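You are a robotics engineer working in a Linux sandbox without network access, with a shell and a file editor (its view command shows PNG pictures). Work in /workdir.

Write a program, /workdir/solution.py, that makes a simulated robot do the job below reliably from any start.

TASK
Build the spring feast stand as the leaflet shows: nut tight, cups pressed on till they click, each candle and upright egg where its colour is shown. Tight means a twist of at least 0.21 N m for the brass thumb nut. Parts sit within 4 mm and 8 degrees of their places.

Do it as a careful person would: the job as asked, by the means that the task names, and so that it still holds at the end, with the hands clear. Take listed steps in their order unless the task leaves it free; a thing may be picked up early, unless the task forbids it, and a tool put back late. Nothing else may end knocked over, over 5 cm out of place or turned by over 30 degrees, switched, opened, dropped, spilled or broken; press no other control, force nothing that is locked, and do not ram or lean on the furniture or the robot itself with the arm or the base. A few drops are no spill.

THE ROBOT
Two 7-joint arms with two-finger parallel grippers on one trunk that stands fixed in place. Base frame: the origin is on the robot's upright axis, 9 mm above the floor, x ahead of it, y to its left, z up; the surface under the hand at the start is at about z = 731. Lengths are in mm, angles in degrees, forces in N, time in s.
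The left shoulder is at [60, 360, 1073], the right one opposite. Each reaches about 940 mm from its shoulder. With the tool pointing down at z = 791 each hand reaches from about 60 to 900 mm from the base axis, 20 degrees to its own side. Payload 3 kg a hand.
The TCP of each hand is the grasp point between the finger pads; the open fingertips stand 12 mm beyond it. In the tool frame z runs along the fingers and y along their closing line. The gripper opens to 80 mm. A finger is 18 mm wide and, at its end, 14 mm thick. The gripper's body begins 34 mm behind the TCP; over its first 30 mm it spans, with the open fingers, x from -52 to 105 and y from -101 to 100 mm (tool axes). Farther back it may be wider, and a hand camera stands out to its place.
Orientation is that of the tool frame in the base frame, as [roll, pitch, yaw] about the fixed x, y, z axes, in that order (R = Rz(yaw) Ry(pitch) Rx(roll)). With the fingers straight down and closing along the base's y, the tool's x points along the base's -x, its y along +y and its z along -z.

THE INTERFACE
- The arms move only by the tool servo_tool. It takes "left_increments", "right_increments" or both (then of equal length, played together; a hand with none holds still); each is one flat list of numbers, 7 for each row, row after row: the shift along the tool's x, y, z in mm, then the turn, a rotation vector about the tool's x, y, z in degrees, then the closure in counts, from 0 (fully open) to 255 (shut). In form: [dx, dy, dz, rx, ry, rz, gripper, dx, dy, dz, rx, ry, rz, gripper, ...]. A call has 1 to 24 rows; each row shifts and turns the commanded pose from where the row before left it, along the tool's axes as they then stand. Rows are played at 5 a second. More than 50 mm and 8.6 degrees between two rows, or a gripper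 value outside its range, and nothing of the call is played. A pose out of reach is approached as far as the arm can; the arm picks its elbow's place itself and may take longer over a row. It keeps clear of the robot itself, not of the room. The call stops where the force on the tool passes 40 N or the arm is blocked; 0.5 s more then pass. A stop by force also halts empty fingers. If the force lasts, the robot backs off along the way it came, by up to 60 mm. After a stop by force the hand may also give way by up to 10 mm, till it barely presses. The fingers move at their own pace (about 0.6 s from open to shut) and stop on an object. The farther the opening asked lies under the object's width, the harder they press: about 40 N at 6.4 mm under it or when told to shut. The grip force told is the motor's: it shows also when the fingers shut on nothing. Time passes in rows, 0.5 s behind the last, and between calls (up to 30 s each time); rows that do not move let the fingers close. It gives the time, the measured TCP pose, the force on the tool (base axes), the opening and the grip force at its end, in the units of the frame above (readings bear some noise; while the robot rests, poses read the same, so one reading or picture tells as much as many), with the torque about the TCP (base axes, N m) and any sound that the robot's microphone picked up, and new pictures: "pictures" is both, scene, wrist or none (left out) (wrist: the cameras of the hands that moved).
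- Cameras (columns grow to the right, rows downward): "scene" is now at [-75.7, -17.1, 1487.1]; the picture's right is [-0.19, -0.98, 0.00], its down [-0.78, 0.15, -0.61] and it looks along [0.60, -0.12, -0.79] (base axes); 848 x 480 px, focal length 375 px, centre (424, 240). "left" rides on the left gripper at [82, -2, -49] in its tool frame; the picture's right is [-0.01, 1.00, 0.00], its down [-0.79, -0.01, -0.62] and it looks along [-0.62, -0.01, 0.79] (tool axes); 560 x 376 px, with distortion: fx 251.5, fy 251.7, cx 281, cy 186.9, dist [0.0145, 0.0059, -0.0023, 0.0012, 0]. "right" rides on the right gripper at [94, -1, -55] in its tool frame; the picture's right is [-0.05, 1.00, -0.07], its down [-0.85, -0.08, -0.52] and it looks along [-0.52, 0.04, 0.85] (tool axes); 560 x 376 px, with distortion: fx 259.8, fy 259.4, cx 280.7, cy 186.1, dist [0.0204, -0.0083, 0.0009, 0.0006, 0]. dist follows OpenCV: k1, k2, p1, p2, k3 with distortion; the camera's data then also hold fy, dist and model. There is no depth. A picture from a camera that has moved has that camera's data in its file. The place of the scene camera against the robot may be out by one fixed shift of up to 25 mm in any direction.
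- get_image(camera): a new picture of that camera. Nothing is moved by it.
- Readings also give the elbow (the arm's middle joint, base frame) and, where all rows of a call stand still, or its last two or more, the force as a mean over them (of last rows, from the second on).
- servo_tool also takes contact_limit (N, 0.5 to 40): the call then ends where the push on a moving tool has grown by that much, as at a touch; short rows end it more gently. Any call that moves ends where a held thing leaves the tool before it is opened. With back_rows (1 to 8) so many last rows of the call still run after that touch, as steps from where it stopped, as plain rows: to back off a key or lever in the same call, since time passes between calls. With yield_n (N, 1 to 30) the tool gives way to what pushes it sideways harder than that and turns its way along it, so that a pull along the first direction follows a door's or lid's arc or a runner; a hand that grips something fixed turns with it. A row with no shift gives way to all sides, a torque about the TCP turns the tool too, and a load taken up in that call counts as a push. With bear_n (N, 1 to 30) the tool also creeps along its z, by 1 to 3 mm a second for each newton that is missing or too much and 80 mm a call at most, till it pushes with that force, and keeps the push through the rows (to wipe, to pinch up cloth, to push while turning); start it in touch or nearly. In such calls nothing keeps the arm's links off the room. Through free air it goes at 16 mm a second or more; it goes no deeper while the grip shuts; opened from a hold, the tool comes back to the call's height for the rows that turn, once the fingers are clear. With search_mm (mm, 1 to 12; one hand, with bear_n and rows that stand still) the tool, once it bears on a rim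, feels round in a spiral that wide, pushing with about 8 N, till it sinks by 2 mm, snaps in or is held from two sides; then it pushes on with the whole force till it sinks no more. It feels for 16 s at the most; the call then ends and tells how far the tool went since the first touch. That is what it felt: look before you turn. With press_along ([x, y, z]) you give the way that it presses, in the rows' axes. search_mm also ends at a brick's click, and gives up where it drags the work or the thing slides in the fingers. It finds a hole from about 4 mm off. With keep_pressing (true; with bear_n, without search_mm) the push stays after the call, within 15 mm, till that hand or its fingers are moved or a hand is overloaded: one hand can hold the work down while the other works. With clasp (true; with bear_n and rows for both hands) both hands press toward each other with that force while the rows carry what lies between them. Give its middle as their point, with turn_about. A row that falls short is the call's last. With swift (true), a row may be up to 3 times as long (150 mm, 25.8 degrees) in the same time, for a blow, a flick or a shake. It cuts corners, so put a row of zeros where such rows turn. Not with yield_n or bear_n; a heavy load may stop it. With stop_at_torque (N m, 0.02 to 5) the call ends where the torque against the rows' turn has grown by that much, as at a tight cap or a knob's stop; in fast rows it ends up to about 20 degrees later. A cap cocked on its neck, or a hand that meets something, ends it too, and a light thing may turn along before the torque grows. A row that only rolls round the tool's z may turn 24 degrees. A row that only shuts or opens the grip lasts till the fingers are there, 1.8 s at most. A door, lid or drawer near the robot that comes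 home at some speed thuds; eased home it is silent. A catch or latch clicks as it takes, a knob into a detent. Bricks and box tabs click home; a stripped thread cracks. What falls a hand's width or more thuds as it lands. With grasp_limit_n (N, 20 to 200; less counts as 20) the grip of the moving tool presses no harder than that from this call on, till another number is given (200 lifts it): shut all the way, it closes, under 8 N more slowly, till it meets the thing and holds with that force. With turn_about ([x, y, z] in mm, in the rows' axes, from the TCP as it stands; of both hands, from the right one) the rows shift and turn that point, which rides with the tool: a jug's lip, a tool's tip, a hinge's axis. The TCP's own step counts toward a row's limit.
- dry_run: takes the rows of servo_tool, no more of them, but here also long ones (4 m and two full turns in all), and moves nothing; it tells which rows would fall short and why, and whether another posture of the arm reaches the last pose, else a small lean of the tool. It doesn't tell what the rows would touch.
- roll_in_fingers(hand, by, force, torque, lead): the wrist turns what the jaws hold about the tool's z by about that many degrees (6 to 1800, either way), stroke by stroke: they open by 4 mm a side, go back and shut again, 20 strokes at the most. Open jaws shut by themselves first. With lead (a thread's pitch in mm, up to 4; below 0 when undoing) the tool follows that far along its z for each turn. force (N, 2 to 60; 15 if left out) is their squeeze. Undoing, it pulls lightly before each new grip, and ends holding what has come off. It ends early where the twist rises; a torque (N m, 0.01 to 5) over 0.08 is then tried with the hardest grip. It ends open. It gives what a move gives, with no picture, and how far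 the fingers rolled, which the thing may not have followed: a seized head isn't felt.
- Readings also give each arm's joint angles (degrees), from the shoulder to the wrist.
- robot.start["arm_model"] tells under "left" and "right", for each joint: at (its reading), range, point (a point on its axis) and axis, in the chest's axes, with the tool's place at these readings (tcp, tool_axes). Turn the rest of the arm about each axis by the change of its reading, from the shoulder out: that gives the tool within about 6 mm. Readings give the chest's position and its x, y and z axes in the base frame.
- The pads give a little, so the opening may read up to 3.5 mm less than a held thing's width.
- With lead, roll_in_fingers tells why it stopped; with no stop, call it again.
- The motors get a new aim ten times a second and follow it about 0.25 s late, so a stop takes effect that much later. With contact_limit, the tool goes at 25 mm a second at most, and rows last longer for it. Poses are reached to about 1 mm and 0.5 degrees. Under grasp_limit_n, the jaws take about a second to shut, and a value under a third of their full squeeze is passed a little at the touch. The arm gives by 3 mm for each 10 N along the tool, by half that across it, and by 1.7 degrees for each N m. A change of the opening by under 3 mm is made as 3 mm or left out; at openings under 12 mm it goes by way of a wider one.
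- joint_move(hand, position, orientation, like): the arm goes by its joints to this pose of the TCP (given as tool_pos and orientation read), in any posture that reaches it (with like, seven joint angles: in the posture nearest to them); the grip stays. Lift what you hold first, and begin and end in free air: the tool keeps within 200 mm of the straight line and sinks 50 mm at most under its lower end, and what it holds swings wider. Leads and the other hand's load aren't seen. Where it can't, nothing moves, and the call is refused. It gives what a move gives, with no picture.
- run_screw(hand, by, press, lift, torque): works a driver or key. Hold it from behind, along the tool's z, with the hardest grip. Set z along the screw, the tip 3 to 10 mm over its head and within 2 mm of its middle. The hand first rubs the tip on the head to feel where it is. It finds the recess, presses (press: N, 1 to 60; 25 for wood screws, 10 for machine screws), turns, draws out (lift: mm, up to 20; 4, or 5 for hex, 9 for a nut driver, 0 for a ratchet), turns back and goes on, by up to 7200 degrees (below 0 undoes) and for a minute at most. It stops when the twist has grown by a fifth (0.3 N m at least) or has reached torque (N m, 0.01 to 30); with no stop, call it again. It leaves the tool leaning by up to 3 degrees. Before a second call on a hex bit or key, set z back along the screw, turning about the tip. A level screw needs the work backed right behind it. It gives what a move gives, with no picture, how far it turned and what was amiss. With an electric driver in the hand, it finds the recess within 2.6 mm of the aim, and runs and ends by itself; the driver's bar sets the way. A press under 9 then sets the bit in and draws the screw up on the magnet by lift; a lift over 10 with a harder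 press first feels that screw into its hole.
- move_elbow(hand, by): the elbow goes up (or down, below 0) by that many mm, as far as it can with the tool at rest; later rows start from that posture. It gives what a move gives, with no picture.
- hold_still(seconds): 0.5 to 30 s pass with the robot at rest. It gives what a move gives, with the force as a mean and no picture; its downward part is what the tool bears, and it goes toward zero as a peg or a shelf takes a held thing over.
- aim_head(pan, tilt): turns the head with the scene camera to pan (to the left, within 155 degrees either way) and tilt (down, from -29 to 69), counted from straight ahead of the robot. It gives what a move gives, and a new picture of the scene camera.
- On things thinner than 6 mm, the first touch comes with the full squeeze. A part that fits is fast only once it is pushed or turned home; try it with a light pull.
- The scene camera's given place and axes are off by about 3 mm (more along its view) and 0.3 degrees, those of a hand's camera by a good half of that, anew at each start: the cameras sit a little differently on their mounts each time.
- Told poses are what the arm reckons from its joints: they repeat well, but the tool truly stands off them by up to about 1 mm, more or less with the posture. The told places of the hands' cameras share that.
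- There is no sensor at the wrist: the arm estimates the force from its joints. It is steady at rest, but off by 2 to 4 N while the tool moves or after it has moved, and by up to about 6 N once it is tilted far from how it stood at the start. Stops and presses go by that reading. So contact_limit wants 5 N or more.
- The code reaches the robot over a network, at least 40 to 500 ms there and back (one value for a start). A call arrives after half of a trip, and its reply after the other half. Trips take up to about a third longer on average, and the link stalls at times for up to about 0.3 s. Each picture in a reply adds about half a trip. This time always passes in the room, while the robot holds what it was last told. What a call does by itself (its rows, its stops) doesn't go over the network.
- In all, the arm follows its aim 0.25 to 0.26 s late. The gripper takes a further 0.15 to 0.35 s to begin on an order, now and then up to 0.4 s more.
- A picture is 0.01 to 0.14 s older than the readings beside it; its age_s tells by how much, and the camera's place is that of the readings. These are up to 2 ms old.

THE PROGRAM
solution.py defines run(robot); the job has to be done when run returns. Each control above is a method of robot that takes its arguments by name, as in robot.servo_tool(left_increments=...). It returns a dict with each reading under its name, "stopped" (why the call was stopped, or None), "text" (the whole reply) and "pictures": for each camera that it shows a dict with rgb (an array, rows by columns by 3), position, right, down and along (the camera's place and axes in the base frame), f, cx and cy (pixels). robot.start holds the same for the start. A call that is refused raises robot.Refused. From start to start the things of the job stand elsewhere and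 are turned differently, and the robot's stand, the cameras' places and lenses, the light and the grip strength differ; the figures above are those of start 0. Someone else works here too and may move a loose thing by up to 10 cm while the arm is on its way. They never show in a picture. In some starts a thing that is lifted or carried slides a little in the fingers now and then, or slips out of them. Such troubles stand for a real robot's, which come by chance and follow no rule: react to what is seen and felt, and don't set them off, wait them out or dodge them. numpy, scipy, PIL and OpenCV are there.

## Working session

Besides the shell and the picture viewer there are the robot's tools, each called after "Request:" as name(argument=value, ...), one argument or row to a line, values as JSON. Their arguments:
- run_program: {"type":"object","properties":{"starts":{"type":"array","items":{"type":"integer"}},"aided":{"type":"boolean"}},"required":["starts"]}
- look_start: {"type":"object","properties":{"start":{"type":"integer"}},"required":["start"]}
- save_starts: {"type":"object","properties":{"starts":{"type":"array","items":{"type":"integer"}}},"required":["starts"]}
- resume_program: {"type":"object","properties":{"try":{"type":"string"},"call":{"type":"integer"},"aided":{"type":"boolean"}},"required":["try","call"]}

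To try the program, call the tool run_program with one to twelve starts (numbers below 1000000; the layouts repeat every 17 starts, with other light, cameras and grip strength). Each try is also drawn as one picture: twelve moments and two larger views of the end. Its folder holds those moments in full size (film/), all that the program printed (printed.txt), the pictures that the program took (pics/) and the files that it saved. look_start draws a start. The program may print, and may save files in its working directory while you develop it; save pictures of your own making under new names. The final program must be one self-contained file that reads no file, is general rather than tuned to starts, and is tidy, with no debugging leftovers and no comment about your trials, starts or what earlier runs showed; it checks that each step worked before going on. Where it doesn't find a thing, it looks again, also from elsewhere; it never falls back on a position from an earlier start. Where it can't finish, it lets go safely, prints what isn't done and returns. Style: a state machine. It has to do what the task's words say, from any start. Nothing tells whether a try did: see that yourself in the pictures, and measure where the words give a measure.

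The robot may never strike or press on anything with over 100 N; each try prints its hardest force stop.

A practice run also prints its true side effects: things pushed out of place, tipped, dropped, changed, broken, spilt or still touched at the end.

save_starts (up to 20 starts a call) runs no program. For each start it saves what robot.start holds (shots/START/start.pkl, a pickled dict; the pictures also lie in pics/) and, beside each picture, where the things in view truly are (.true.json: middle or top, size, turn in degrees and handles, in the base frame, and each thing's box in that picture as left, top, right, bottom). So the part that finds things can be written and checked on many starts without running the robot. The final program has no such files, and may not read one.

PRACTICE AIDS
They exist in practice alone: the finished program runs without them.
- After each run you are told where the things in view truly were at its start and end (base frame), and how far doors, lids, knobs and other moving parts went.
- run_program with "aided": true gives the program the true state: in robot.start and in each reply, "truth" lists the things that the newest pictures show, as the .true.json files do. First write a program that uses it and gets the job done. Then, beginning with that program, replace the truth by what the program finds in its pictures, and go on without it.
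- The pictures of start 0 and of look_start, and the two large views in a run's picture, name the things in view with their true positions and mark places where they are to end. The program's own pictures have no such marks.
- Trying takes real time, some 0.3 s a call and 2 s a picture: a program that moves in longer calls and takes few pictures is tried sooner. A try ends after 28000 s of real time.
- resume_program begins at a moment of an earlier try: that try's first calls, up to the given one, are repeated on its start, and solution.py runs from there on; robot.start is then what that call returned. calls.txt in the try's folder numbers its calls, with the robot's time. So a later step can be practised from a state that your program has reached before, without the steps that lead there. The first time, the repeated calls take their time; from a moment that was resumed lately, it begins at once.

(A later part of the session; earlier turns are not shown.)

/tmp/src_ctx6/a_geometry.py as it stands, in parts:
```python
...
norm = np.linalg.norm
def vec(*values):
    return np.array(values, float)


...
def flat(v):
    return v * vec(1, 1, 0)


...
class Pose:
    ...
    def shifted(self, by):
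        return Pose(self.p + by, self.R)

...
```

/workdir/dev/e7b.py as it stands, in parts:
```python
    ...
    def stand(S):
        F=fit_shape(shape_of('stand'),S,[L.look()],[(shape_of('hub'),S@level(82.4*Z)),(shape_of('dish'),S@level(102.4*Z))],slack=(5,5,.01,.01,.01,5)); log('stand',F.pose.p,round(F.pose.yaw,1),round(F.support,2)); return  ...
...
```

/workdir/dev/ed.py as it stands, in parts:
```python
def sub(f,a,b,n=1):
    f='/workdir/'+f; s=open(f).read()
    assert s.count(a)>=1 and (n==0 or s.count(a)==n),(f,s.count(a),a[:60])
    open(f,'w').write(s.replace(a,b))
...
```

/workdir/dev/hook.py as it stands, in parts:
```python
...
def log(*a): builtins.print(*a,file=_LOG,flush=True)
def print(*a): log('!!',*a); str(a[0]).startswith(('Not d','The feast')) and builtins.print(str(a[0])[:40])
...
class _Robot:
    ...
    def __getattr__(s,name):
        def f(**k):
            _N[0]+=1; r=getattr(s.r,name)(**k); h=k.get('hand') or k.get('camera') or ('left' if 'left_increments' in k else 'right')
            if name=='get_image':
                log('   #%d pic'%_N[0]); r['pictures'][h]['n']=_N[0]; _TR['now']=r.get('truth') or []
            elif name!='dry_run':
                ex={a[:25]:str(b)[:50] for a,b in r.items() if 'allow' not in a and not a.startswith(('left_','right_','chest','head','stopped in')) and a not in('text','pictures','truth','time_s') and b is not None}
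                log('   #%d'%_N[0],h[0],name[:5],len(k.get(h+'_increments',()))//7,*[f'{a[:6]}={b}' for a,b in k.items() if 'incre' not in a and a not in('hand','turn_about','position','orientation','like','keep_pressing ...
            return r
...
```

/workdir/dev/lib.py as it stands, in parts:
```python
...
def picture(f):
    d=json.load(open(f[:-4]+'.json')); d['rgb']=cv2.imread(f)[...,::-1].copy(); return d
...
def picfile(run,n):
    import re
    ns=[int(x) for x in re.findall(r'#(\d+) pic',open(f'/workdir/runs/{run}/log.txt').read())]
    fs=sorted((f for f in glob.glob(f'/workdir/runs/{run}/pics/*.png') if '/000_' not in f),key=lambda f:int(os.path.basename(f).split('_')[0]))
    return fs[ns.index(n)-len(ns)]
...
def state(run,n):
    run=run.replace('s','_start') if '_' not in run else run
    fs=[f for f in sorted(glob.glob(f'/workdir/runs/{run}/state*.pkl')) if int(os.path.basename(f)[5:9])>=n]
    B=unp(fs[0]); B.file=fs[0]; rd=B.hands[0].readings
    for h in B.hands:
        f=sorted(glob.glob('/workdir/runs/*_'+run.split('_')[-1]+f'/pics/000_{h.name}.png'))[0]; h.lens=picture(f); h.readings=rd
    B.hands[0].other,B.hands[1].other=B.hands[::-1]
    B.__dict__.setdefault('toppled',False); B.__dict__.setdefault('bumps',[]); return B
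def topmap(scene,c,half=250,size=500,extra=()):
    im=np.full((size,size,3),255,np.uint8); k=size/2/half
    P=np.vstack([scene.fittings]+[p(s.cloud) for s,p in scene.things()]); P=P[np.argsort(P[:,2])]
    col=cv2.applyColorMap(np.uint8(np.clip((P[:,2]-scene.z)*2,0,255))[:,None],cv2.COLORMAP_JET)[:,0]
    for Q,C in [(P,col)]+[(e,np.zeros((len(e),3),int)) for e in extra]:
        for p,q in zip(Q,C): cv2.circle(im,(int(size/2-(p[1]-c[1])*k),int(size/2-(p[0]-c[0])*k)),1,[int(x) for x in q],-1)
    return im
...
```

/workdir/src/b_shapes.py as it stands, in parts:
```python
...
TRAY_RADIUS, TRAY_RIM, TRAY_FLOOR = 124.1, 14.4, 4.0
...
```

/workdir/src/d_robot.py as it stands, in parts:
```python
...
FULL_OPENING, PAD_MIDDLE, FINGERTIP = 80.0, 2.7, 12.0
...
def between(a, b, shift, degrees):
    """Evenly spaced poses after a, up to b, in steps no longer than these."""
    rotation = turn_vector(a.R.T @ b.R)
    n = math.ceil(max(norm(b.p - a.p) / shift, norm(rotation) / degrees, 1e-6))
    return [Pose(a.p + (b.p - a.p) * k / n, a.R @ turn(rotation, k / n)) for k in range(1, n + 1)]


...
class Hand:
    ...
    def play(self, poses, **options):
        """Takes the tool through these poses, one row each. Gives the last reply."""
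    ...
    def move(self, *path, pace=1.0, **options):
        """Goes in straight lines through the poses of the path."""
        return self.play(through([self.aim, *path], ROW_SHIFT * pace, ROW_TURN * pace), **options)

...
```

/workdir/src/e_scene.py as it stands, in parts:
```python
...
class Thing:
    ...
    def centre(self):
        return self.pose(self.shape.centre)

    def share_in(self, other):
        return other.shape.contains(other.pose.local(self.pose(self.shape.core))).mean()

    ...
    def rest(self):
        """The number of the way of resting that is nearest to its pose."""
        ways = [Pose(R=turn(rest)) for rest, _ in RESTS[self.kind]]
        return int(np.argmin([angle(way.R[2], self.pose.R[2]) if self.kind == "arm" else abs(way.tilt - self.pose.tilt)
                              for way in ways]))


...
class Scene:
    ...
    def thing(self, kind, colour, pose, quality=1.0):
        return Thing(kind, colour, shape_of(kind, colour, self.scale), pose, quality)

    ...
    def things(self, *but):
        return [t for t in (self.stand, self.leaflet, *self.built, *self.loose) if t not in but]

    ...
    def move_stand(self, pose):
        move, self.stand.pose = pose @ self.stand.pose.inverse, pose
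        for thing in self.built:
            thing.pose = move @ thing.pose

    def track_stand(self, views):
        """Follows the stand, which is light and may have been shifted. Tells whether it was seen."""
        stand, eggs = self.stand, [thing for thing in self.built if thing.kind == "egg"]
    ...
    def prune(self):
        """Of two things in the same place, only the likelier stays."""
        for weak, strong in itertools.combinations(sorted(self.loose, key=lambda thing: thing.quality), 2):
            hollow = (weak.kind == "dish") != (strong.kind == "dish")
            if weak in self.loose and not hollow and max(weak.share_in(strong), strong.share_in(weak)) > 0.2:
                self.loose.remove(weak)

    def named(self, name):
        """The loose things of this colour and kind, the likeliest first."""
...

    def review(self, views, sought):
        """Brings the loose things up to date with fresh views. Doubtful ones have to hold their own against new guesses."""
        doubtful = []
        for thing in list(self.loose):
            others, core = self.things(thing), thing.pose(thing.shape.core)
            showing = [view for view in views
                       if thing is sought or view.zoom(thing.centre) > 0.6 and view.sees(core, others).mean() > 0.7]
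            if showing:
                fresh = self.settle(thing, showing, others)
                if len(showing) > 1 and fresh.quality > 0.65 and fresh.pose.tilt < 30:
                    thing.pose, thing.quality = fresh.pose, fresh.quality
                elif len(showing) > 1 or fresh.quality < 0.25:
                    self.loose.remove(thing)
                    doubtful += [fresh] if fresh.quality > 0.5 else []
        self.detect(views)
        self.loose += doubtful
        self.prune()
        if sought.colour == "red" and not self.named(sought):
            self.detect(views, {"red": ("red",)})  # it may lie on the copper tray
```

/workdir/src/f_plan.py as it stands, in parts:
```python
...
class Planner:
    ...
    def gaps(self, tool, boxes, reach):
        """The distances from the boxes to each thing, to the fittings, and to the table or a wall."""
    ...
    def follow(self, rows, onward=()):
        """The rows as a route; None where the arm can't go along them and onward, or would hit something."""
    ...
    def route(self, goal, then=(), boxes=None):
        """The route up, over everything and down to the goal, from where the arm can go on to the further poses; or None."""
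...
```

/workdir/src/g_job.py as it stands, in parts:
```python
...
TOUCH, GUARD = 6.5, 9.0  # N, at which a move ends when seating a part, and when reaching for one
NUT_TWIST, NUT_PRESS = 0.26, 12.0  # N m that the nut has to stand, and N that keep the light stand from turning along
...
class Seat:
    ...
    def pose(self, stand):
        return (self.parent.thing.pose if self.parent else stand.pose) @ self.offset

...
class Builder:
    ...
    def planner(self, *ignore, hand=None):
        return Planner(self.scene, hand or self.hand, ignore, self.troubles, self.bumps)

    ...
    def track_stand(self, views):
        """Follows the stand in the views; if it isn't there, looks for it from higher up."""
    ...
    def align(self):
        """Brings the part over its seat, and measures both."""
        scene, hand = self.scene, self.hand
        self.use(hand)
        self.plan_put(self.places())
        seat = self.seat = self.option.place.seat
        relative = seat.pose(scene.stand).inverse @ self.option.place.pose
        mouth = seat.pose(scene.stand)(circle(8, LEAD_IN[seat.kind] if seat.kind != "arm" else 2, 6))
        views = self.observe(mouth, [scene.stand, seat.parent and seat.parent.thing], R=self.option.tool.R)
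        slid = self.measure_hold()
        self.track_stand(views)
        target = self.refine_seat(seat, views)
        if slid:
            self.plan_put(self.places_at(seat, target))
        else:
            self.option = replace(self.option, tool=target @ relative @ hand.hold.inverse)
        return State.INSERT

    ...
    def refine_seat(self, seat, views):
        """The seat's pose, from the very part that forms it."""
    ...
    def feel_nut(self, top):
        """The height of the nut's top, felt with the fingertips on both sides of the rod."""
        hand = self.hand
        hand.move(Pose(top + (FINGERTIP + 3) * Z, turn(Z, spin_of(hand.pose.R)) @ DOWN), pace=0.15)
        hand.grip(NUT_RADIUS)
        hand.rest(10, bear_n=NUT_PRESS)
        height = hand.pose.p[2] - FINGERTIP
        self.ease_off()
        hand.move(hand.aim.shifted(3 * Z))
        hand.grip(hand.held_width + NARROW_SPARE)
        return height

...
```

```bash
cd /workdir && cat > /tmp/t.py <<'EOF'
exec(open('dev/lib.py').read())
B=state('030s56',106); S=B.scene; print(B.file)
print([(str(t),t.centre.round().tolist(),round(t.quality,2),round(t.pose.tilt)) for t in S.loose if norm(t.centre-S.stand.pose.p)<230])
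P=B.planner(); T=B.option.tool; print(T.p,S.stand.pose.p,B.hand.joints)
for h in (0,34,60,90,120):
    g=P.gaps(T.shifted(h*Z),P.boxes,30); k=g.argmin(); print(h,g.min(),k,len(P.things),str(P.things[k]) if k<len(P.things) else '')
print(P.route(T.shifted(34*Z)) is None, P.follow(between(B.hand.aim,T.shifted(34*Z),30,8),[T]) is None)
cv2.imwrite('v/a.png',topmap(S,S.stand.pose.p,350,500))
EOF
python3 /tmp/t.py; grep -n "40 N\|passed\|force on the too" runs/030_start53/log.txt | grep -v "contac=" | cut -c1-220
```

```text
/workdir/runs/030_start56/state0106_align.pkl
[('cup', [329.0, -52.0, 760.0], 0.77, 40), ('blue candle', [614.0, -55.0, 794.0], 0.91, 0), ('nut', [406.0, 50.0, 763.0], 0.7, 94), ('cup', [460.0, 98.0, 766.0], 0.41, 47), ('dish', [431.0, 35.0, 760.0], 0.35, 20), ('nut', [505.0, -85.0, 756.0], 0.42, 9)]
[412.13  59.39 779.21] [472.12 116.78 747.3 ] [ 68.8  13.1 -13.  128.7   4.5  38.7  -7.6]
0 -16.740213441124727 28 36 nut
34 -0.7272639711513875 32 36 dish
60 22.6706817954644 0 36 stand
90 30.0 0 36 stand
120 30.0 0 36 stand
True False
557:   #382 l servo 10 bear_n=12.0 (518.6 -8.0 873.6) F(-0 1 0) M -0.11 w 13.7 j3 48 j7 -150 {'stopped': 'stopped in row 3 (left hand): the force on the too', 'stops so far': '1, the hardest at 40 N'}
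558:   #383 l servo 1 (518.4 -8.2 876.9) F(1 2 -1) M -0.12 w 13.5 j3 48 j7 -150 {'stops so far': '1, the hardest at 40 N'}
559:   #384 l servo 1 (518.3 -8.1 876.8) F(1 2 -1) M -0.13 w 35.5 j3 48 j7 -150 {'stops so far': '1, the hardest at 40 N'}
561:   #385 l servo 1 (519.0 -8.6 876.6) F(0 2 -1) M -0.14 w 35.5 j3 48 j7 -150 {'stops so far': '1, the hardest at 40 N'}
562:   #386 l servo 14 (519.1 -8.5 876.2) F(-2 1 0) M -0.07 w 35.5 j3 13 j7 33 {'stops so far': '1, the hardest at 40 N'}
563:   #387 l servo 2 (519.4 -8.6 864.2) F(0 2 0) M 0.01 w 35.5 j3 13 j7 33 {'stops so far': '1, the hardest at 40 N'}
564:   #388 l servo 1 grasp_=200 (519.4 -8.4 864.1) F(0 2 -0) M 0.02 w 26.3 j3 13 j7 33 {'stops so far': '1, the hardest at 40 N'}
565:   #389 l roll_ 0 by=10 force=30 torque=0.26 lead=1.25 (519.7 -8.4 864.1) F(-0 -1 -1) M 0.0 w 41.2 j3 14 j7 26 {'stopped': 'the twist at the wrist rose to the torque asked fo', 'stops so far': '1, the hardest at 40 N
567:   #390 l servo 1 (519.7 -8.4 864.1) F(-0 -1 -1) M -0.02 w 36.2 j3 14 j7 26 {'stops so far': '1, the hardest at 40 N'}
568:   #391 l servo 6 (519.3 -8.5 903.8) F(-0 -1 -1) M -0.21 w 36.2 j3 15 j7 25 {'stops so far': '1, the hardest at 40 N'}
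575:   #393 l servo 13 (479.1 423.6 1062.0) F(-0 -0 -0) M -0.17 w 36.2 j3 -7 j7 -7 {'stops so far': '1, the hardest at 40 N'}
576:   #394 r servo 24 (324.7 43.1 862.4) F(1 -2 -2) M 0.06 w 47.5 j3 24 j7 106 {'stops so far': '1, the hardest at 40 N'}
578:   #396 r servo 5 (324.7 -67.2 861.8) F(1 -3 0) M 0.1 w 47.5 j3 18 j7 104 {'stops so far': '1, the hardest at 40 N'}
583:   #398 r servo 1 (324.7 -66.8 861.8) F(1 -3 0) M 0.09 w 36.5 j3 18 j7 104 {'stops so far': '1, the hardest at 40 N'}
584:   #399 r servo 11 (324.6 -14.3 787.7) F(1 0 -1) M -0.04 w 36.5 j3 18 j7 34 {'stops so far': '1, the hardest at 40 N'}
588:   #402 r servo 1 grasp_=200 (325.0 -14.2 756.0) F(1 -0 0) M -0.11 w 19.3 j3 13 j7 38 {'stops so far': '1, the hardest at 40 N'}
590:   #404 r servo 8 (325.0 -14.9 805.2) F(0 -3 -2) M 0.02 w 19.3 j3 22 j7 31 {'stops so far': '1, the hardest at 40 N'}
592:   #405 r servo 9 (434.5 64.0 939.3) F(1 -3 0) M -0.01 w 19.3 j3 27 j7 27 {'stops so far': '1, the hardest at 40 N'}
594:   #407 r servo 5 (488.7 -32.3 939.0) F(0 -0 -1) M 0.0 w 19.3 j3 24 j7 13 {'stops so far': '1, the hardest at 40 N'}
601:   #410 r servo 4 (424.3 -7.9 897.3) F(1 -1 -1) M 0.01 w 19.3 j3 26 j7 21 {'stops so far': '1, the hardest at 40 N'}
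605:   #413 r servo 7 bear_n=10 (426.2 -7.6 870.2) F(2 -1 10) M -0.06 w 19.3 j3 24 j7 24 {'stops so far': '1, the hardest at 40 N'}
606:   #414 r servo 7 bear_n=20 (426.1 -6.7 868.8) F(-3 -4 20) M -0.08 w 19.3 j3 24 j7 24 {'heard': 'snap', 'stops so far': '1, the hardest at 40 N'}
607:   #415 r servo 7 bear_n=4 (426.2 -7.7 869.4) F(2 -0 3) M -0.07 w 19.3 j3 24 j7 24 {'stops so far': '1, the hardest at 40 N'}
608:   #416 r servo 1 (426.3 -8.2 869.4) F(2 -1 4) M -0.15 w 19.3 j3 24 j7 23 {'stops so far': '1, the hardest at 40 N'}
610:   #417 r servo 1 (426.3 -8.4 869.5) F(4 -0 1) M -0.1 w 19.3 j3 24 j7 23 {'stops so far': '1, the hardest at 40 N'}
611:   #418 r servo 1 (425.6 -9.0 868.8) F(2 -2 -1) M -0.11 w 29.2 j3 24 j7 24 {'stops so far': '1, the hardest at 40 N'}
612:   #419 r servo 6 (423.9 -9.5 909.6) F(1 -3 -0) M -0.08 w 29.2 j3 26 j7 20 {'stops so far': '1, the hardest at 40 N'}
619:   #421 r servo 11 (458.3 -308.7 859.1) F(-1 -0 -2) M 0.0 w 29.2 j3 8 j7 8 {'stops so far': '1, the hardest at 40 N'}
621:   #423 r servo 5 (459.2 -419.3 859.7) F(2 -0 1) M -0.07 w 29.2 j3 0 j7 -9 {'stops so far': '1, the hardest at 40 N'}
626:   #425 r servo 1 (459.3 -419.0 859.7) F(2 -0 1) M -0.07 w 37.3 j3 0 j7 -9 {'stops so far': '1, the hardest at 40 N'}
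627:   #426 r servo 6 (416.6 -361.8 796.9) F(-0 -2 1) M -0.03 w 37.3 j3 3 j7 5 {'stops so far': '1, the hardest at 40 N'}
631:   #429 r servo 1 grasp_=200 (416.9 -362.9 764.5) F(1 -2 0) M 0.07 w 20.2 j3 1 j7 6 {'stops so far': '1, the hardest at 40 N'}
633:   #431 r servo 8 (416.6 -362.7 814.2) F(0 -1 -1) M -0.01 w 20.2 j3 4 j7 4 {'stops so far': '1, the hardest at 40 N'}
635:   #432 r servo 12 (644.0 -53.6 910.0) F(0 -2 0) M -0.09 w 20.2 j3 18 j7 7 {'stops so far': '1, the hardest at 40 N'}
637:   #434 r servo 5 (593.1 43.5 908.7) F(0 -1 -0) M -0.08 w 20.2 j3 19 j7 16 {'stops so far': '1, the hardest at 40 N'}
644:   #437 r servo 4 (617.5 -8.0 897.5) F(0 -1 0) M -0.17 w 20.2 j3 17 j7 14 {'stops so far': '1, the hardest at 40 N'}
648:   #440 r servo 7 bear_n=10 (616.7 -8.5 864.5) F(2 -2 9) M -0.08 w 20.2 j3 17 j7 14 {'stops so far': '1, the hardest at 40 N'}
649:   #441 r servo 7 bear_n=20 (619.3 -8.4 860.2) F(3 -3 18) M -0.08 w 19.8 j3 17 j7 13 {'heard': 'snap', 'stops so far': '1, the hardest at 40 N'}
650:   #442 r servo 7 bear_n=10 (618.6 -8.9 861.4) F(2 -4 10) M -0.08 w 19.6 j3 17 j7 13 {'stops so far': '1, the hardest at 40 N'}
651:   #443 r servo 7 bear_n=4 (616.4 -9.7 865.2) F(5 -1 4) M -0.08 w 19.4 j3 16 j7 15 {'stops so far': '1, the hardest at 40 N'}
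652:   #444 r servo 2 (616.2 -8.0 865.5) F(5 -3 5) M -0.09 w 19.3 j3 17 j7 14 {'stops so far': '1, the hardest at 40 N'}
654:   #445 r servo 1 (615.9 -8.3 866.0) F(5 -3 2) M -0.09 w 19.3 j3 16 j7 14 {'stops so far': '1, the hardest at 40 N'}
655:   #446 r servo 1 (615.7 -8.3 866.2) F(1 -2 0) M -0.13 w 30.2 j3 16 j7 14 {'stops so far': '1, the hardest at 40 N'}
656:   #447 r servo 6 (616.0 -5.7 905.1) F(2 -2 0) M -0.18 w 30.2 j3 17 j7 13 {'stops so far': '1, the hardest at 40 N'}
663:   #449 r servo 16 (409.8 -473.3 859.6) F(1 -2 -0) M 0.22 w 30.2 j3 -19 j7 -122 {'stops so far': '1, the hardest at 40 N'}
665:   #451 r servo 10 (404.5 -418.6 859.9) F(2 -1 -0) M 0.19 w 30.2 j3 -16 j7 -152 {'stops so far': '1, the hardest at 40 N'}
670:   #453 r servo 1 (404.4 -418.7 859.9) F(2 -1 -0) M 0.19 w 37.3 j3 -16 j7 -152 {'stops so far': '1, the hardest at 40 N'}
671:   #454 r servo 18 (361.4 -449.3 788.0) F(1 -2 0) M -0.03 w 37.3 j3 0 j7 -50 {'stops so far': '1, the hardest at 40 N'}
676:   #456 r servo 1 (361.5 -449.3 788.2) F(1 -2 -1) M -0.02 w 37.3 j3 0 j7 -50 {'stops so far': '1, the hardest at 40 N'}
680:   #458 r servo 4 (427.5 -476.6 882.4) F(1 -3 -2) M 0.03 w 37.3 j3 0 j7 -48 {'stops so far': '1, the hardest at 40 N'}
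682:   #460 r servo 9 (366.3 -396.1 861.2) F(2 -3 -0) M -0.13 w 37.3 j3 10 j7 -3 {'stops so far': '1, the hardest at 40 N'}
686:   #462 r servo 1 (366.4 -396.2 861.2) F(2 -3 -0) M -0.13 w 37.3 j3 10 j7 -4 {'stops so far': '1, the hardest at 40 N'}
689:   #463 r servo 12 (620.9 -260.2 871.1) F(2 -3 -1) M -0.01 w 37.3 j3 0 j7 76 {'stops so far': '1, the hardest at 40 N'}
691:   #465 r servo 13 (709.6 -235.7 861.0) F(0 -2 -2) M 0.0 w 37.3 j3 26 j7 -6 {'stops so far': '1, the hardest at 40 N'}
696:   #467 r servo 1 (709.6 -235.9 861.2) F(1 -2 -2) M 0.0 w 37.3 j3 26 j7 -6 {'stops so far': '1, the hardest at 40 N'}
697:   #468 r servo 6 (647.2 -208.1 796.8) F(0 -3 1) M -0.02 w 37.3 j3 25 j7 1 {'stops so far': '1, the hardest at 40 N'}
700:   #471 r servo 1 grasp_=200 (647.4 -207.9 767.7) F(-0 -2 -1) M -0.05 w 19.3 j3 23 j7 2 {'stops so far': '1, the hardest at 40 N'}
702:   #473 r servo 8 (647.2 -208.6 817.0) F(2 -4 -1) M -0.13 w 19.3 j3 26 j7 -0 {'stops so far': '1, the hardest at 40 N'}
704:   #474 r servo 11 (585.0 -77.0 937.9) F(2 -0 -0) M 0.08 w 19.3 j3 26 j7 65 {'stops so far': '1, the hardest at 40 N'}
706:   #476 r servo 5 (493.4 -148.5 912.7) F(2 -1 -1) M 0.01 w 19.3 j3 27 j7 58 {'stops so far': '1, the hardest at 40 N'}
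713:   #479 r servo 4 (521.1 -105.0 898.4) F(-0 -2 -0) M 0.05 w 19.3 j3 26 j7 63 {'stops so far': '1, the hardest at 40 N'}
717:   #482 r servo 7 bear_n=10 (520.5 -103.5 872.9) F(-2 -2 10) M 0.09 w 19.3 j3 25 j7 65 {'stops so far': '1, the hardest at 40 N'}
718:   #483 r servo 7 bear_n=20 (521.2 -103.9 872.2) F(-2 -3 20) M 0.1 w 19.3 j3 25 j7 65 {'stops so far': '1, the hardest at 40 N'}
719:   #484 r servo 7 bear_n=27 (521.0 -104.1 871.0) F(-4 -6 27) M 0.06 w 19.3 j3 24 j7 65 {'heard': 'snap', 'stops so far': '1, the hardest at 40 N'}
720:   #485 r servo 7 bear_n=4 (520.0 -103.9 871.4) F(2 -4 4) M 0.07 w 19.3 j3 25 j7 65 {'stops so far': '1, the hardest at 40 N'}
721:   #486 r servo 1 (520.0 -103.9 871.4) F(2 -3 4) M 0.06 w 19.3 j3 25 j7 65 {'stops so far': '1, the hardest at 40 N'}
723:   #487 r servo 1 (519.6 -103.8 871.6) F(3 -3 0) M 0.02 w 19.3 j3 25 j7 65 {'stops so far': '1, the hardest at 40 N'}
724:   #488 r servo 1 (518.7 -103.3 870.9) F(1 -2 1) M 0.01 w 29.2 j3 25 j7 65 {'stops so far': '1, the hardest at 40 N'}
725:   #489 r servo 6 (520.7 -105.1 911.7) F(0 -4 -0) M -0.09 w 29.2 j3 26 j7 62 {'stops so far': '1, the hardest at 40 N'}
732:   #491 r servo 12 (335.4 -451.6 858.6) F(1 -3 1) M -0.06 w 29.2 j3 2 j7 5 {'stops so far': '1, the hardest at 40 N'}
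734:   #493 r servo 24 (310.0 -551.2 859.6) F(0 -3 1) M -0.23 w 29.2 j3 -10 j7 -17 {'stops so far': '1, the hardest at 40 N'}
739:   #495 r servo 1 (309.1 -550.7 859.6) F(2 -4 -0) M -0.26 w 37.3 j3 -10 j7 -17 {'stops so far': '1, the hardest at 40 N'}
740:   #496 r servo 24 (312.4 -501.4 932.5) F(1 -2 -1) M 0.01 w 37.3 j3 -2 j7 10 {'stops so far': '1, the hardest at 40 N'}
741:   #497 r servo 5 (311.9 -501.0 789.5) F(-0 -2 1) M 0.03 w 37.3 j3 -3 j7 4 {'stops so far': '1, the hardest at 40 N'}
745:   #500 r servo 1 grasp_=200 (306.3 -495.7 758.0) F(0 -2 -0) M 0.03 w 20.5 j3 -0 j7 2 {'stops so far': '1, the hardest at 40 N'}
747:   #502 r servo 8 (305.4 -494.9 807.9) F(1 -2 -3) M -0.08 w 20.5 j3 -3 j7 5 {'stops so far': '1, the hardest at 40 N'}
751:   #504 r servo 18 (720.0 -523.5 784.7) F(1 -2 0) M -0.12 w 20.5 j3 7 j7 -41 {'stops so far': '1, the hardest at 40 N'}
753:   #506 r servo 1 (719.6 -524.7 758.3) F(2 -0 3) M -0.07 w 30.4 j3 6 j7 -41 {'stops so far': '1, the hardest at 40 N'}
754:   #507 r servo 6 (726.3 -517.7 796.7) F(2 -1 -1) M -0.19 w 30.4 j3 7 j7 -42 {'stops so far': '1, the hardest at 40 N'}
757:   #508 r servo 14 (724.0 -528.3 861.1) F(0 -1 0) M 0.03 w 30.4 j3 10 j7 -18 {'stops so far': '1, the hardest at 40 N'}
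759:   #510 r servo 6 (750.6 -481.8 860.8) F(-1 -0 1) M 0.02 w 30.4 j3 -13 j7 24 {'stops so far': '1, the hardest at 40 N'}
764:   #512 r servo 1 (750.1 -482.4 860.6) F(-1 -1 0) M 0.01 w 37.4 j3 -13 j7 24 {'stops so far': '1, the hardest at 40 N'}
765:   #513 r servo 10 (717.9 -525.9 788.5) F(1 -3 1) M 0.06 w 37.4 j3 -2 j7 -6 {'stops so far': '1, the hardest at 40 N'}
769:   #516 r servo 1 grasp_=200 (718.1 -525.8 755.2) F(2 -2 2) M 0.03 w 20.3 j3 -2 j7 -6 {'stops so far': '1, the hardest at 40 N'}
771:   #518 r servo 8 (717.8 -525.6 804.0) F(0 -2 -1) M -0.07 w 20.3 j3 -2 j7 -6 {'stops so far': '1, the hardest at 40 N'}
773:   #519 r servo 19 (542.7 42.5 911.0) F(0 -3 1) M 0.0 w 20.2 j3 16 j7 21 {'stops so far': '1, the hardest at 40 N'}
775:   #521 r servo 5 (493.5 139.1 903.5) F(1 -0 -0) M -0.06 w 20.2 j3 17 j7 31 {'stops so far': '1, the hardest at 40 N'}
782:   #524 r servo 4 (522.9 86.1 896.8) F(2 -2 -1) M -0.04 w 20.2 j3 16 j7 27 {'stops so far': '1, the hardest at 40 N'}
786:   #527 r servo 7 bear_n=10 (523.0 85.6 869.2) F(-3 -3 10) M -0.03 w 20.2 j3 16 j7 28 {'stops so far': '1, the hardest at 40 N'}
787:   #528 r servo 7 bear_n=20 (524.4 87.3 861.2) F(1 -1 17) M -0.1 w 20.0 j3 15 j7 28 {'stops so far': '1, the hardest at 40 N'}
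788:   #529 r servo 7 bear_n=27 (524.1 89.8 859.2) F(2 0 25) M -0.11 w 20.0 j3 14 j7 30 {'heard': 'snap', 'stops so far': '1, the hardest at 40 N'}
789:   #530 r servo 7 bear_n=4 (520.1 86.8 864.6) F(0 6 5) M -0.08 w 19.6 j3 15 j7 28 {'stops so far': '1, the hardest at 40 N'}
790:   #531 r servo 2 (521.3 86.8 865.0) F(-2 3 6) M -0.04 w 19.6 j3 15 j7 28 {'stops so far': '1, the hardest at 40 N'}
792:   #532 r servo 1 (520.6 85.9 866.2) F(0 5 2) M -0.09 w 19.3 j3 15 j7 28 {'stops so far': '1, the hardest at 40 N'}
793:   #533 r servo 1 (520.8 85.9 866.5) F(1 -2 0) M -0.06 w 30.2 j3 15 j7 28 {'stops so far': '1, the hardest at 40 N'}
794:   #534 r servo 6 (521.5 84.1 903.5) F(1 -1 -0) M -0.03 w 30.2 j3 16 j7 27 {'stops so far': '1, the hardest at 40 N'}
801:   #536 r servo 15 (479.0 -438.7 1061.9) F(0 -2 1) M 0.0 w 30.2 j3 -9 j7 -8 {'stops so far': '1, the hardest at 40 N'}
802:   #537 l servo 12 (844.4 348.7 872.7) F(-0 1 0) M -0.04 w 36.2 j3 -3 j7 -1 {'stops so far': '1, the hardest at 40 N'}
804:   #539 l servo 5 (845.6 458.7 874.4) F(-1 1 -0) M -0.11 w 36.2 j3 -0 j7 -11 {'stops so far': '1, the hardest at 40 N'}
809:   #541 l servo 1 (845.6 458.6 874.4) F(-1 1 -0) M -0.1 w 73.3 j3 -0 j7 -11 {'stops so far': '1, the hardest at 40 N'}
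810:   #542 l servo 6 (783.4 402.4 817.3) F(-0 2 1) M -0.08 w 73.3 j3 -3 j7 -2 {'stops so far': '1, the hardest at 40 N'}
814:   #545 l servo 1 grasp_=20 (781.3 402.3 770.0) F(-1 2 2) M 0.05 w 53.8 j3 -3 j7 -2 {'stops so far': '1, the hardest at 40 N'}
816:   #547 l servo 8 (780.2 402.3 819.1) F(-0 -1 -4) M -0.24 w 53.8 j3 -3 j7 -2 {'stops so far': '1, the hardest at 40 N'}
818:   #548 l servo 24 (579.6 239.4 923.7) F(2 -0 -2) M -0.31 w 53.8 j3 54 j7 -122 {'stops so far': '1, the hardest at 40 N'}
819:   #549 l servo 1 (579.9 239.5 901.5) F(1 -1 0) M -0.13 w 53.8 j3 52 j7 -123 {'stops so far': '1, the hardest at 40 N'}
822:   #551 r servo 1 (479.6 -438.6 1062.1) F(1 -3 1) M 0.13 w 62.3 j3 -9 j7 -8 {'stops so far': '1, the hardest at 40 N'}
823:   #552 r servo 21 (578.7 151.8 978.4) F(0 -2 2) M 0.32 w 62.3 j3 13 j7 -111 {'stops so far': '1, the hardest at 40 N'}
824:   #553 r servo 3 (536.7 142.9 969.9) F(1 -4 -1) M 0.41 w 62.3 j3 16 j7 -115 {'stops so far': '1, the hardest at 40 N'}
826:   #555 r servo 6 (623.3 160.3 986.3) F(-0 -4 -2) M 0.34 w 62.3 j3 11 j7 -106 {'stops so far': '1, the hardest at 40 N'}
828:   #557 r servo 4 (579.1 153.3 977.7) F(0 -3 -1) M 0.37 w 62.3 j3 14 j7 -110 {'stops so far': '1, the hardest at 40 N'}
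831:   #559 r servo 2 (581.9 158.5 961.7) F(-0 -5 0) M 0.31 w 62.3 j3 15 j7 -116 {'stops so far': '1, the hardest at 40 N'}
833:   #561 r servo 1 grasp_=20 (580.9 201.2 922.9) F(1 -4 2) M 0.44 w 52.2 j3 16 j7 -115 {'stops so far': '1, the hardest at 40 N'}
835:   #563 l servo 1 (579.8 239.7 901.1) F(-1 -1 -3) M -0.03 w 63.9 j3 52 j7 -123 {'stops so far': '1, the hardest at 40 N'}
836:   #564 l servo 15 (579.9 311.8 972.9) F(1 -0 0) M -0.16 w 63.9 j3 52 j7 -124 {'stops so far': '1, the hardest at 40 N'}
839:   #566 l servo 19 (479.6 419.9 1061.8) F(-0 1 1) M -0.07 w 63.9 j3 58 j7 -37 {'stops so far': '1, the hardest at 40 N'}
840:   #567 l joint 0 (479.8 421.0 1061.2) F(-1 2 -0) M -0.21 w 63.9 j3 -5 j7 -7 {'stops so far': '1, the hardest at 40 N'}
841:   #568 r servo 18 (475.2 20.9 948.6) F(2 -2 -2) M -0.07 w 52.2 j3 -19 j7 -18 {'stops so far': '1, the hardest at 40 N'}
843:   #570 r servo 5 (565.9 -40.1 949.1) F(-1 -1 -0) M -0.05 w 52.2 j3 -21 j7 -30 {'stops so far': '1, the hardest at 40 N'}
849:   #573 r servo 4 (520.1 -7.6 950.1) F(-0 -2 -1) M 0.07 w 52.2 j3 -19 j7 -22 {'stops so far': '1, the hardest at 40 N'}
853:   #576 r servo 1 (520.7 -7.2 914.2) F(-0 -2 -1) M 0.01 w 62.3 j3 -18 j7 -23 {'stops so far': '1, the hardest at 40 N'}
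854:   #577 r servo 6 (520.3 -7.1 954.3) F(1 -3 -0) M -0.22 w 62.3 j3 -18 j7 -22 {'stops so far': '1, the hardest at 40 N'}
861:   #579 r servo 11 (590.4 -229.8 865.5) F(1 -3 0) M -0.04 w 62.3 j3 -26 j7 -27 {'stops so far': '1, the hardest at 40 N'}
863:   #581 r servo 5 (644.9 -326.3 865.8) F(-1 -3 -1) M -0.04 w 62.3 j3 -26 j7 -38 {'stops so far': '1, the hardest at 40 N'}
868:   #583 r servo 1 (644.7 -325.8 865.8) F(-1 -2 -2) M -0.04 w 37.3 j3 -26 j7 -38 {'stops so far': '1, the hardest at 40 N'}
869:   #584 r servo 6 (581.1 -298.5 851.1) F(2 -3 1) M 0.0 w 37.3 j3 -32 j7 -13 {'stops so far': '1, the hardest at 40 N'}
873:   #587 r servo 1 grasp_=30 (581.1 -298.5 806.0) F(-1 -3 2) M 0.08 w 19.4 j3 -27 j7 -16 {'stops so far': '1, the hardest at 40 N'}
875:   #589 r servo 8 (580.8 -298.6 855.3) F(-1 -2 -2) M 0.09 w 19.4 j3 -32 j7 -11 {'stops so far': '1, the hardest at 40 N'}
877:   #590 r servo 10 (637.9 -54.9 935.0) F(0 -2 -1) M 0.01 w 19.4 j3 -24 j7 -4 {'stops so far': '1, the hardest at 40 N'}
879:   #592 r servo 7 (593.3 44.1 932.7) F(-1 -0 -1) M -0.02 w 19.4 j3 -22 j7 6 {'stops so far': '1, the hardest at 40 N'}
886:   #595 r servo 5 (617.9 -9.0 960.9) F(-2 -2 -1) M -0.02 w 19.4 j3 -25 j7 -0 {'stops so far': '1, the hardest at 40 N'}
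890:   #598 r servo 1 (615.9 -9.2 917.6) F(-0 -3 -1) M 0.0 w 29.3 j3 -23 j7 -2 {'stops so far': '1, the hardest at 40 N'}
891:   #599 r servo 6 (616.6 -9.0 957.6) F(0 -2 -1) M -0.08 w 29.3 j3 -24 j7 -0 {'stops so far': '1, the hardest at 40 N'}
898:   #601 r servo 14 (643.1 -360.8 865.0) F(0 -4 -0) M 0.08 w 29.3 j3 -33 j7 -16 {'stops so far': '1, the hardest at 40 N'}
900:   #603 r servo 5 (643.4 -470.2 864.1) F(-0 -1 -1) M 0.05 w 29.3 j3 -33 j7 -27 {'stops so far': '1, the hardest at 40 N'}
905:   #605 r servo 1 (643.4 -470.0 864.1) F(0 -1 -1) M 0.05 w 37.4 j3 -33 j7 -27 {'stops so far': '1, the hardest at 40 N'}
906:   #606 r servo 4 (599.8 -413.6 851.6) F(0 -2 -1) M 0.03 w 37.4 j3 -34 j7 -22 {'stops so far': '1, the hardest at 40 N'}
910:   #609 r servo 1 grasp_=30 (599.2 -414.4 805.8) F(1 -2 0) M -0.02 w 19.6 j3 -29 j7 -24 {'stops so far': '1, the hardest at 40 N'}
912:   #611 r servo 8 (599.7 -413.8 855.0) F(-0 -3 -1) M 0.04 w 19.6 j3 -34 j7 -20 {'stops so far': '1, the hardest at 40 N'}
914:   #612 r servo 21 (588.9 58.3 958.5) F(-2 -3 0) M -0.01 w 19.6 j3 -20 j7 7 {'stops so far': '1, the hardest at 40 N'}
916:   #614 r servo 6 (502.8 139.1 932.8) F(-0 -2 0) M -0.03 w 19.6 j3 -18 j7 18 {'stops so far': '1, the hardest at 40 N'}
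923:   #617 r servo 5 (525.3 88.5 959.9) F(-0 -2 -2) M -0.07 w 19.6 j3 -19 j7 14 {'stops so far': '1, the hardest at 40 N'}
927:   #620 r servo 1 (524.1 88.0 916.0) F(-1 -3 -0) M -0.09 w 29.5 j3 -20 j7 12 {'stops so far': '1, the hardest at 40 N'}
928:   #621 r servo 6 (524.2 88.0 956.0) F(-0 -2 0) M -0.13 w 29.5 j3 -20 j7 13 {'stops so far': '1, the hardest at 40 N'}
935:   #623 r servo 12 (623.4 -161.7 867.2) F(0 -2 -0) M -0.04 w 29.5 j3 -24 j7 -21 {'stops so far': '1, the hardest at 40 N'}
937:   #625 r servo 5 (678.7 -256.1 866.7) F(-0 -4 0) M -0.02 w 29.5 j3 -25 j7 -33 {'stops so far': '1, the hardest at 40 N'}
942:   #627 r servo 1 (678.7 -255.7 866.6) F(-1 -3 -0) M -0.02 w 37.6 j3 -25 j7 -33 {'stops so far': '1, the hardest at 40 N'}
943:   #628 r servo 5 (615.0 -229.1 850.8) F(1 -4 1) M -0.04 w 37.6 j3 -28 j7 -12 {'stops so far': '1, the hardest at 40 N'}
947:   #631 r servo 1 grasp_=30 (615.4 -229.4 807.1) F(-0 -2 -1) M -0.09 w 19.3 j3 -26 j7 -15 {'stops so far': '1, the hardest at 40 N'}
949:   #633 r servo 8 (615.2 -229.1 857.1) F(2 -1 -0) M -0.05 w 19.3 j3 -29 j7 -11 {'stops so far': '1, the hardest at 40 N'}
951:   #634 r servo 13 (450.6 -56.9 936.3) F(-1 -2 0) M 0.03 w 19.3 j3 -21 j7 9 {'stops so far': '1, the hardest at 40 N'}
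953:   #636 r servo 6 (436.6 61.1 960.3) F(-1 -1 -0) M 0.04 w 19.3 j3 -19 j7 17 {'stops so far': '1, the hardest at 40 N'}
960:   #639 r servo 4 (423.6 -8.4 962.2) F(0 -1 -1) M -0.02 w 19.3 j3 -21 j7 16 {'stops so far': '1, the hardest at 40 N'}
964:   #642 r servo 1 (424.8 -8.2 922.2) F(1 -3 -0) M -0.04 w 29.3 j3 -20 j7 14 {'stops so far': '1, the hardest at 40 N'}
965:   #643 r servo 6 (424.1 -8.1 962.2) F(-0 -1 -1) M -0.05 w 29.3 j3 -20 j7 16 {'stops so far': '1, the hardest at 40 N'}
972:   #645 r servo 14 (609.0 -317.3 865.4) F(0 -2 -2) M 0.03 w 29.3 j3 -32 j7 -9 {'stops so far': '1, the hardest at 40 N'}
974:   #647 r servo 5 (611.7 -424.8 866.7) F(-0 -1 0) M -0.11 w 29.3 j3 -33 j7 -21 {'stops so far': '1, the hardest at 40 N'}
979:   #649 r servo 1 (611.8 -424.9 866.7) F(-0 -1 0) M -0.12 w 37.3 j3 -33 j7 -21 {'stops so far': '1, the hardest at 40 N'}
980:   #650 r servo 4 (568.5 -369.4 850.4) F(0 -2 -0) M -0.02 w 37.3 j3 -35 j7 -13 {'stops so far': '1, the hardest at 40 N'}
984:   #653 r servo 1 grasp_=30 (568.9 -369.3 807.5) F(0 -2 -1) M 0.02 w 19.4 j3 -29 j7 -18 {'stops so far': '1, the hardest at 40 N'}
986:   #655 r servo 8 (568.6 -369.8 856.6) F(0 -3 -2) M 0.02 w 19.4 j3 -34 j7 -12 {'stops so far': '1, the hardest at 40 N'}
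988:   #656 r servo 9 (531.9 -157.7 932.4) F(1 -2 -0) M -0.05 w 19.4 j3 -26 j7 4 {'stops so far': '1, the hardest at 40 N'}
990:   #658 r servo 10 (563.7 -47.9 959.2) F(-0 -2 -1) M 0.03 w 19.4 j3 -26 j7 25 {'stops so far': '1, the hardest at 40 N'}
997:   #661 r servo 8 (520.5 -104.7 963.6) F(1 -3 -1) M 0.02 w 19.4 j3 -25 j7 12 {'stops so far': '1, the hardest at 40 N'}
1001:   #664 r servo 1 (519.7 -103.1 922.8) F(0 -2 -1) M 0.09 w 29.5 j3 -24 j7 10 {'stops so far': '1, the hardest at 40 N'}
1002:   #665 r servo 6 (520.6 -103.4 962.6) F(1 -2 -0) M -0.05 w 29.5 j3 -24 j7 12 {'stops so far': '1, the hardest at 40 N'}
1009:   #667 r servo 7 (478.6 -95.1 1047.9) F(1 -3 -1) M 0.21 w 29.5 j3 -20 j7 12 {'stops so far': '1, the hardest at 40 N'}
1011:   #669 r servo 6 (439.8 46.6 1047.8) F(0 -3 -2) M 0.15 w 29.5 j3 -2 j7 65 {'stops so far': '1, the hardest at 40 N'}
1013:   #671 r servo 14 (574.8 -87.1 1047.1) F(0 -2 -0) M 0.13 w 29.5 j3 -20 j7 -82 {'stops so far': '1, the hardest at 40 N'}
1015:   #673 r servo 21 (526.1 87.7 1046.7) F(2 -1 -2) M -0.02 w 29.5 j3 -25 j7 110 {'stops so far': '1, the hardest at 40 N'}
1040:   #677 r servo 23 (478.7 -439.8 1062.0) F(1 -1 -1) M -0.04 w 29.5 j3 -41 j7 5 {'stops so far': '1, the hardest at 40 N'}
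1041:   #678 r joint 0 (480.5 -439.6 1061.4) F(0 -2 0) M -0.01 w 29.5 j3 -6 j7 -9 {'stops so far': '1, the hardest at 40 N'}
```

```bash
cd /workdir && cat > /tmp/e1.py <<'EOF'
exec(open('/workdir/dev/ed.py').read())
G='src/g_job.py'; E='src/e_scene.py'
sub('dev/hook.py',"'head','stopped in')","'head','stopped in','stops so')")
sub(G,'''        hand.rest(10, bear_n=NUT_PRESS)
        height = hand.pose.p[2] - FINGERTIP
''','''        hand.play(between(hand.aim, hand.aim.shifted(-9 * Z), 0.6, 2.0), contact_limit=TOUCH)
        hand.rest(8, bear_n=TOUCH)
        height = hand.pose.p[2] - FINGERTIP
''')
sub(E,'''        for thing in self.built:
            thing.pose = move @ thing.pose
''','''        for thing in self.built:
            thing.pose = move @ thing.pose
        if norm(move(pose.p) - pose.p) > 8:  # what was seen there meanwhile was the stand itself
            self.loose = [thing for thing in self.loose if norm(flat(thing.centre - pose.p)) > self.scale * TRAY_RADIUS]
''')
sub(E,'''            if weak in self.loose and not hollow and max(weak.share_in(strong), strong.share_in(weak)) > 0.2:
                self.loose.remove(weak)
''','''            if weak in self.loose and not hollow and max(weak.share_in(strong), strong.share_in(weak)) > 0.2:
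                self.loose.remove(weak)
        self.loose = [thing for thing in self.loose if all(thing.share_in(egg) < 0.2 for egg in self.built if egg.kind == "egg")]
''')
sub(E,'def review(self, views, sought):','def review(self, views, sought=None):')
sub(E,'if sought.colour == "red" and not','if sought and sought.colour == "red" and not')
sub(G,'''        self.track_stand(views)
        target = self.refine_seat(seat, views)
''','''        self.track_stand(views)
        if self.misses:
            scene.review(views)
        target = self.refine_seat(seat, views)
''')
EOF
python3 /tmp/e1.py; sed -n '/^LOCATE pot/,$p' runs/030_start52/log.txt | grep -E "^  = |contac|^!!" | cut -c1-135 | head -40; cat > /tmp/t.py <<'EOF'
exec(open('dev/lib.py').read())
import re
ns=[int(x) for x in re.findall(r'PLAN pot #(\d+)',open('runs/030_start52/log.txt').read())]; print(ns)
ims=[]
for n in (ns[0],ns[-1]):
    B=state('030s52',n); S=B.scene; ims+=[topmap(S,vec(600,80,0),280,376),picture(picfile('030_start52',n))['rgb'][::-1,::-1,::-1]]
cv2.imwrite('v/a.png',np.vstack([np.hstack(ims[:2]),np.hstack(ims[2:])]))
EOF
python3 /tmp/t.py
```

```text
  = pot (631.9 126.9 760.6) tilt 91.0 q 0.73 err(-0.1 -0.1 -0.4) tilt 91/91 dyaw -0 | None cost 60 lean 18 spin -20
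   #580 l servo 24 contac=9.0 (648.4 187.8 801.1) F(-1 -2 -0) M 0.16 w 0.0 j3 19 j7 30 
   #581 l servo 4 contac=9.0 (650.8 186.9 791.9) F(0 -1 0) M 0.08 w 0.0 j3 18 j7 30 
   #582 l servo 20 contac=6.5 (633.9 139.4 791.9) F(0 -0 1) M 0.03 w 0.0 j3 16 j7 38 
!! locate (pot): the part can't be made out
  = pot (624.1 82.4 758.6) tilt 89.6 q 0.71 err(1.1 -0.6 -1.4) tilt 90/91 dyaw -0 | None cost 57 lean 18 spin -20
   #602 l servo 24 contac=9.0 (640.2 143.6 798.3) F(-1 -0 1) M 0.11 w 0.0 j3 14 j7 30 
   #603 l servo 4 contac=9.0 (642.8 142.3 789.5) F(-1 -0 1) M 0.13 w 0.0 j3 13 j7 30 
   #604 l servo 10 contac=6.5 (634.2 118.8 789.6) F(-1 0 0) M 0.1 w 0.0 j3 11 j7 34 
  = pot (618.9 62.8 759.8) tilt 90.9 q 0.71 err(-0.1 0.8 -0.2) tilt 91/91 dyaw -0 | None cost 119 lean 18 spin -150
   #613 l servo 24 contac=9.0 (586.4 119.1 802.2) F(-1 -0 -1) M 0.15 w 0.0 j3 43 j7 -94 
   #614 l servo 4 contac=9.0 (587.2 116.8 793.4) F(-2 -0 0) M 0.14 w 0.0 j3 41 j7 -93 
   #615 l servo 11 contac=6.5 (601.0 94.4 792.4) F(-1 1 2) M 0.02 w 0.0 j3 41 j7 -92 
  = pot (626.3 45.4 759.8) tilt 90.7 q 0.63 err(0.3 0.4 -0.2) tilt 91/91 dyaw -0 | None cost 132 lean 18 spin 0
   #626 l servo 24 contac=9.0 (625.5 110.9 802.3) F(-2 -1 1) M 0.25 w 0.0 j3 26 j7 13 
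   #627 l servo 4 contac=9.0 (626.6 108.0 792.7) F(-0 -0 1) M 0.22 w 0.0 j3 26 j7 12 
   #628 l servo 21 contac=6.5 (626.1 57.7 792.8) F(-1 1 4) M 0.09 w 0.0 j3 24 j7 18 
!! locate (pot): the part can't be made out
   #636 r servo 19 contac=18.0 (651.0 41.1 918.7) F(-1 1 -2) M 0.12 w 28.4 j3 -4 j7 83 
  = pot (627.7 4.2 760.3) tilt 90.9 q 0.78 err(0.7 0.2 0.3) tilt 91/91 dyaw -0 | None cost 194 lean 18 spin 0
   #650 r servo 24 contac=9.0 (627.9 75.4 789.2) F(-0 1 0) M -0.13 w 0.0 j3 -14 j7 42 
   #651 r servo 4 contac=9.0 (628.0 72.2 779.6) F(-0 1 -0) M 0.26 w 0.0 j3 -14 j7 42 
   #652 r servo 11 contac=6.5 (627.9 47.0 780.3) F(0 1 0) M 0.27 w 0.0 j3 -14 j7 41 
  = pot (628.2 -13.2 760.5) tilt 90.8 q 0.78 err(0.2 -0.2 0.5) tilt 91/91 dyaw 0 | None cost 27 lean 0 spin 10
   #661 r servo 24 contac=9.0 (639.7 -78.6 786.3) F(-0 -2 -1) M 0.33 w 0.0 j3 -6 j7 12 
   #662 r servo 4 contac=9.0 (639.2 -78.9 777.0) F(-0 0 0) M 0.29 w 0.0 j3 -6 j7 12 
   #663 r servo 11 contac=6.5 (634.9 -53.5 776.5) F(1 -1 1) M 0.12 w 0.0 j3 -6 j7 13 
  = pot (624.5 3.4 760.1) tilt 90.8 q 0.72 err(0.5 0.4 0.1) tilt 91/91 dyaw 0 | None cost 38 lean 18 spin 0
   #672 r servo 24 contac=9.0 (624.1 -64.9 775.0) F(-1 1 2) M 0.28 w 0.0 j3 5 j7 -2 
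   #673 r servo 4 contac=9.0 (624.2 -62.4 765.9) F(-2 -0 1) M 0.21 w 0.0 j3 5 j7 -2 
   #674 r servo 11 contac=6.5 (624.2 -36.7 765.8) F(-2 -0 2) M 0.26 w 0.0 j3 5 j7 1 
  = pot (627.7 21.9 760.1) tilt 90.5 q 0.71 err(-0.3 -0.1 0.1) tilt 90/91 dyaw 0 | None cost 67 lean 0 spin -10
   #684 l servo 24 contac=9.0 (639.1 83.4 797.7) F(0 -1 1) M 0.16 w 0.0 j3 35 j7 38 
   #685 l servo 4 contac=9.0 (638.8 83.4 788.7) F(-0 -2 1) M 0.14 w 0.0 j3 34 j7 39 
   #686 l servo 10 contac=6.5 (634.3 58.9 787.9) F(1 1 0) M 0.06 w 0.0 j3 34 j7 41 
  = pot (623.4 2.2 759.7) tilt 90.2 q 0.75 err(0.4 0.2 -0.3) tilt 90/91 dyaw -0 | None cost 116 lean 0 spin -10
   #697 r servo 24 contac=9.0 (635.3 69.9 784.9) F(-1 0 2) M 0.18 w 0.0 j3 6 j7 50 
   #698 r servo 4 contac=9.0 (635.3 69.6 774.8) F(-0 1 0) M 0.07 w 0.0 j3 5 j7 50 
   #699 r servo 10 contac=6.5 (631.6 44.8 775.0) F(0 2 -2) M 0.27 w 0.0 j3 5 j7 49 
  = pot (620.1 -11.4 760.0) tilt 91.1 q 0.70 err(0.1 0.6 0.0) tilt 91/91 dyaw -0 | None cost 51 lean 18 spin 0
[576, 598, 609, 622, 646, 657, 668, 680, 693, 704]
```

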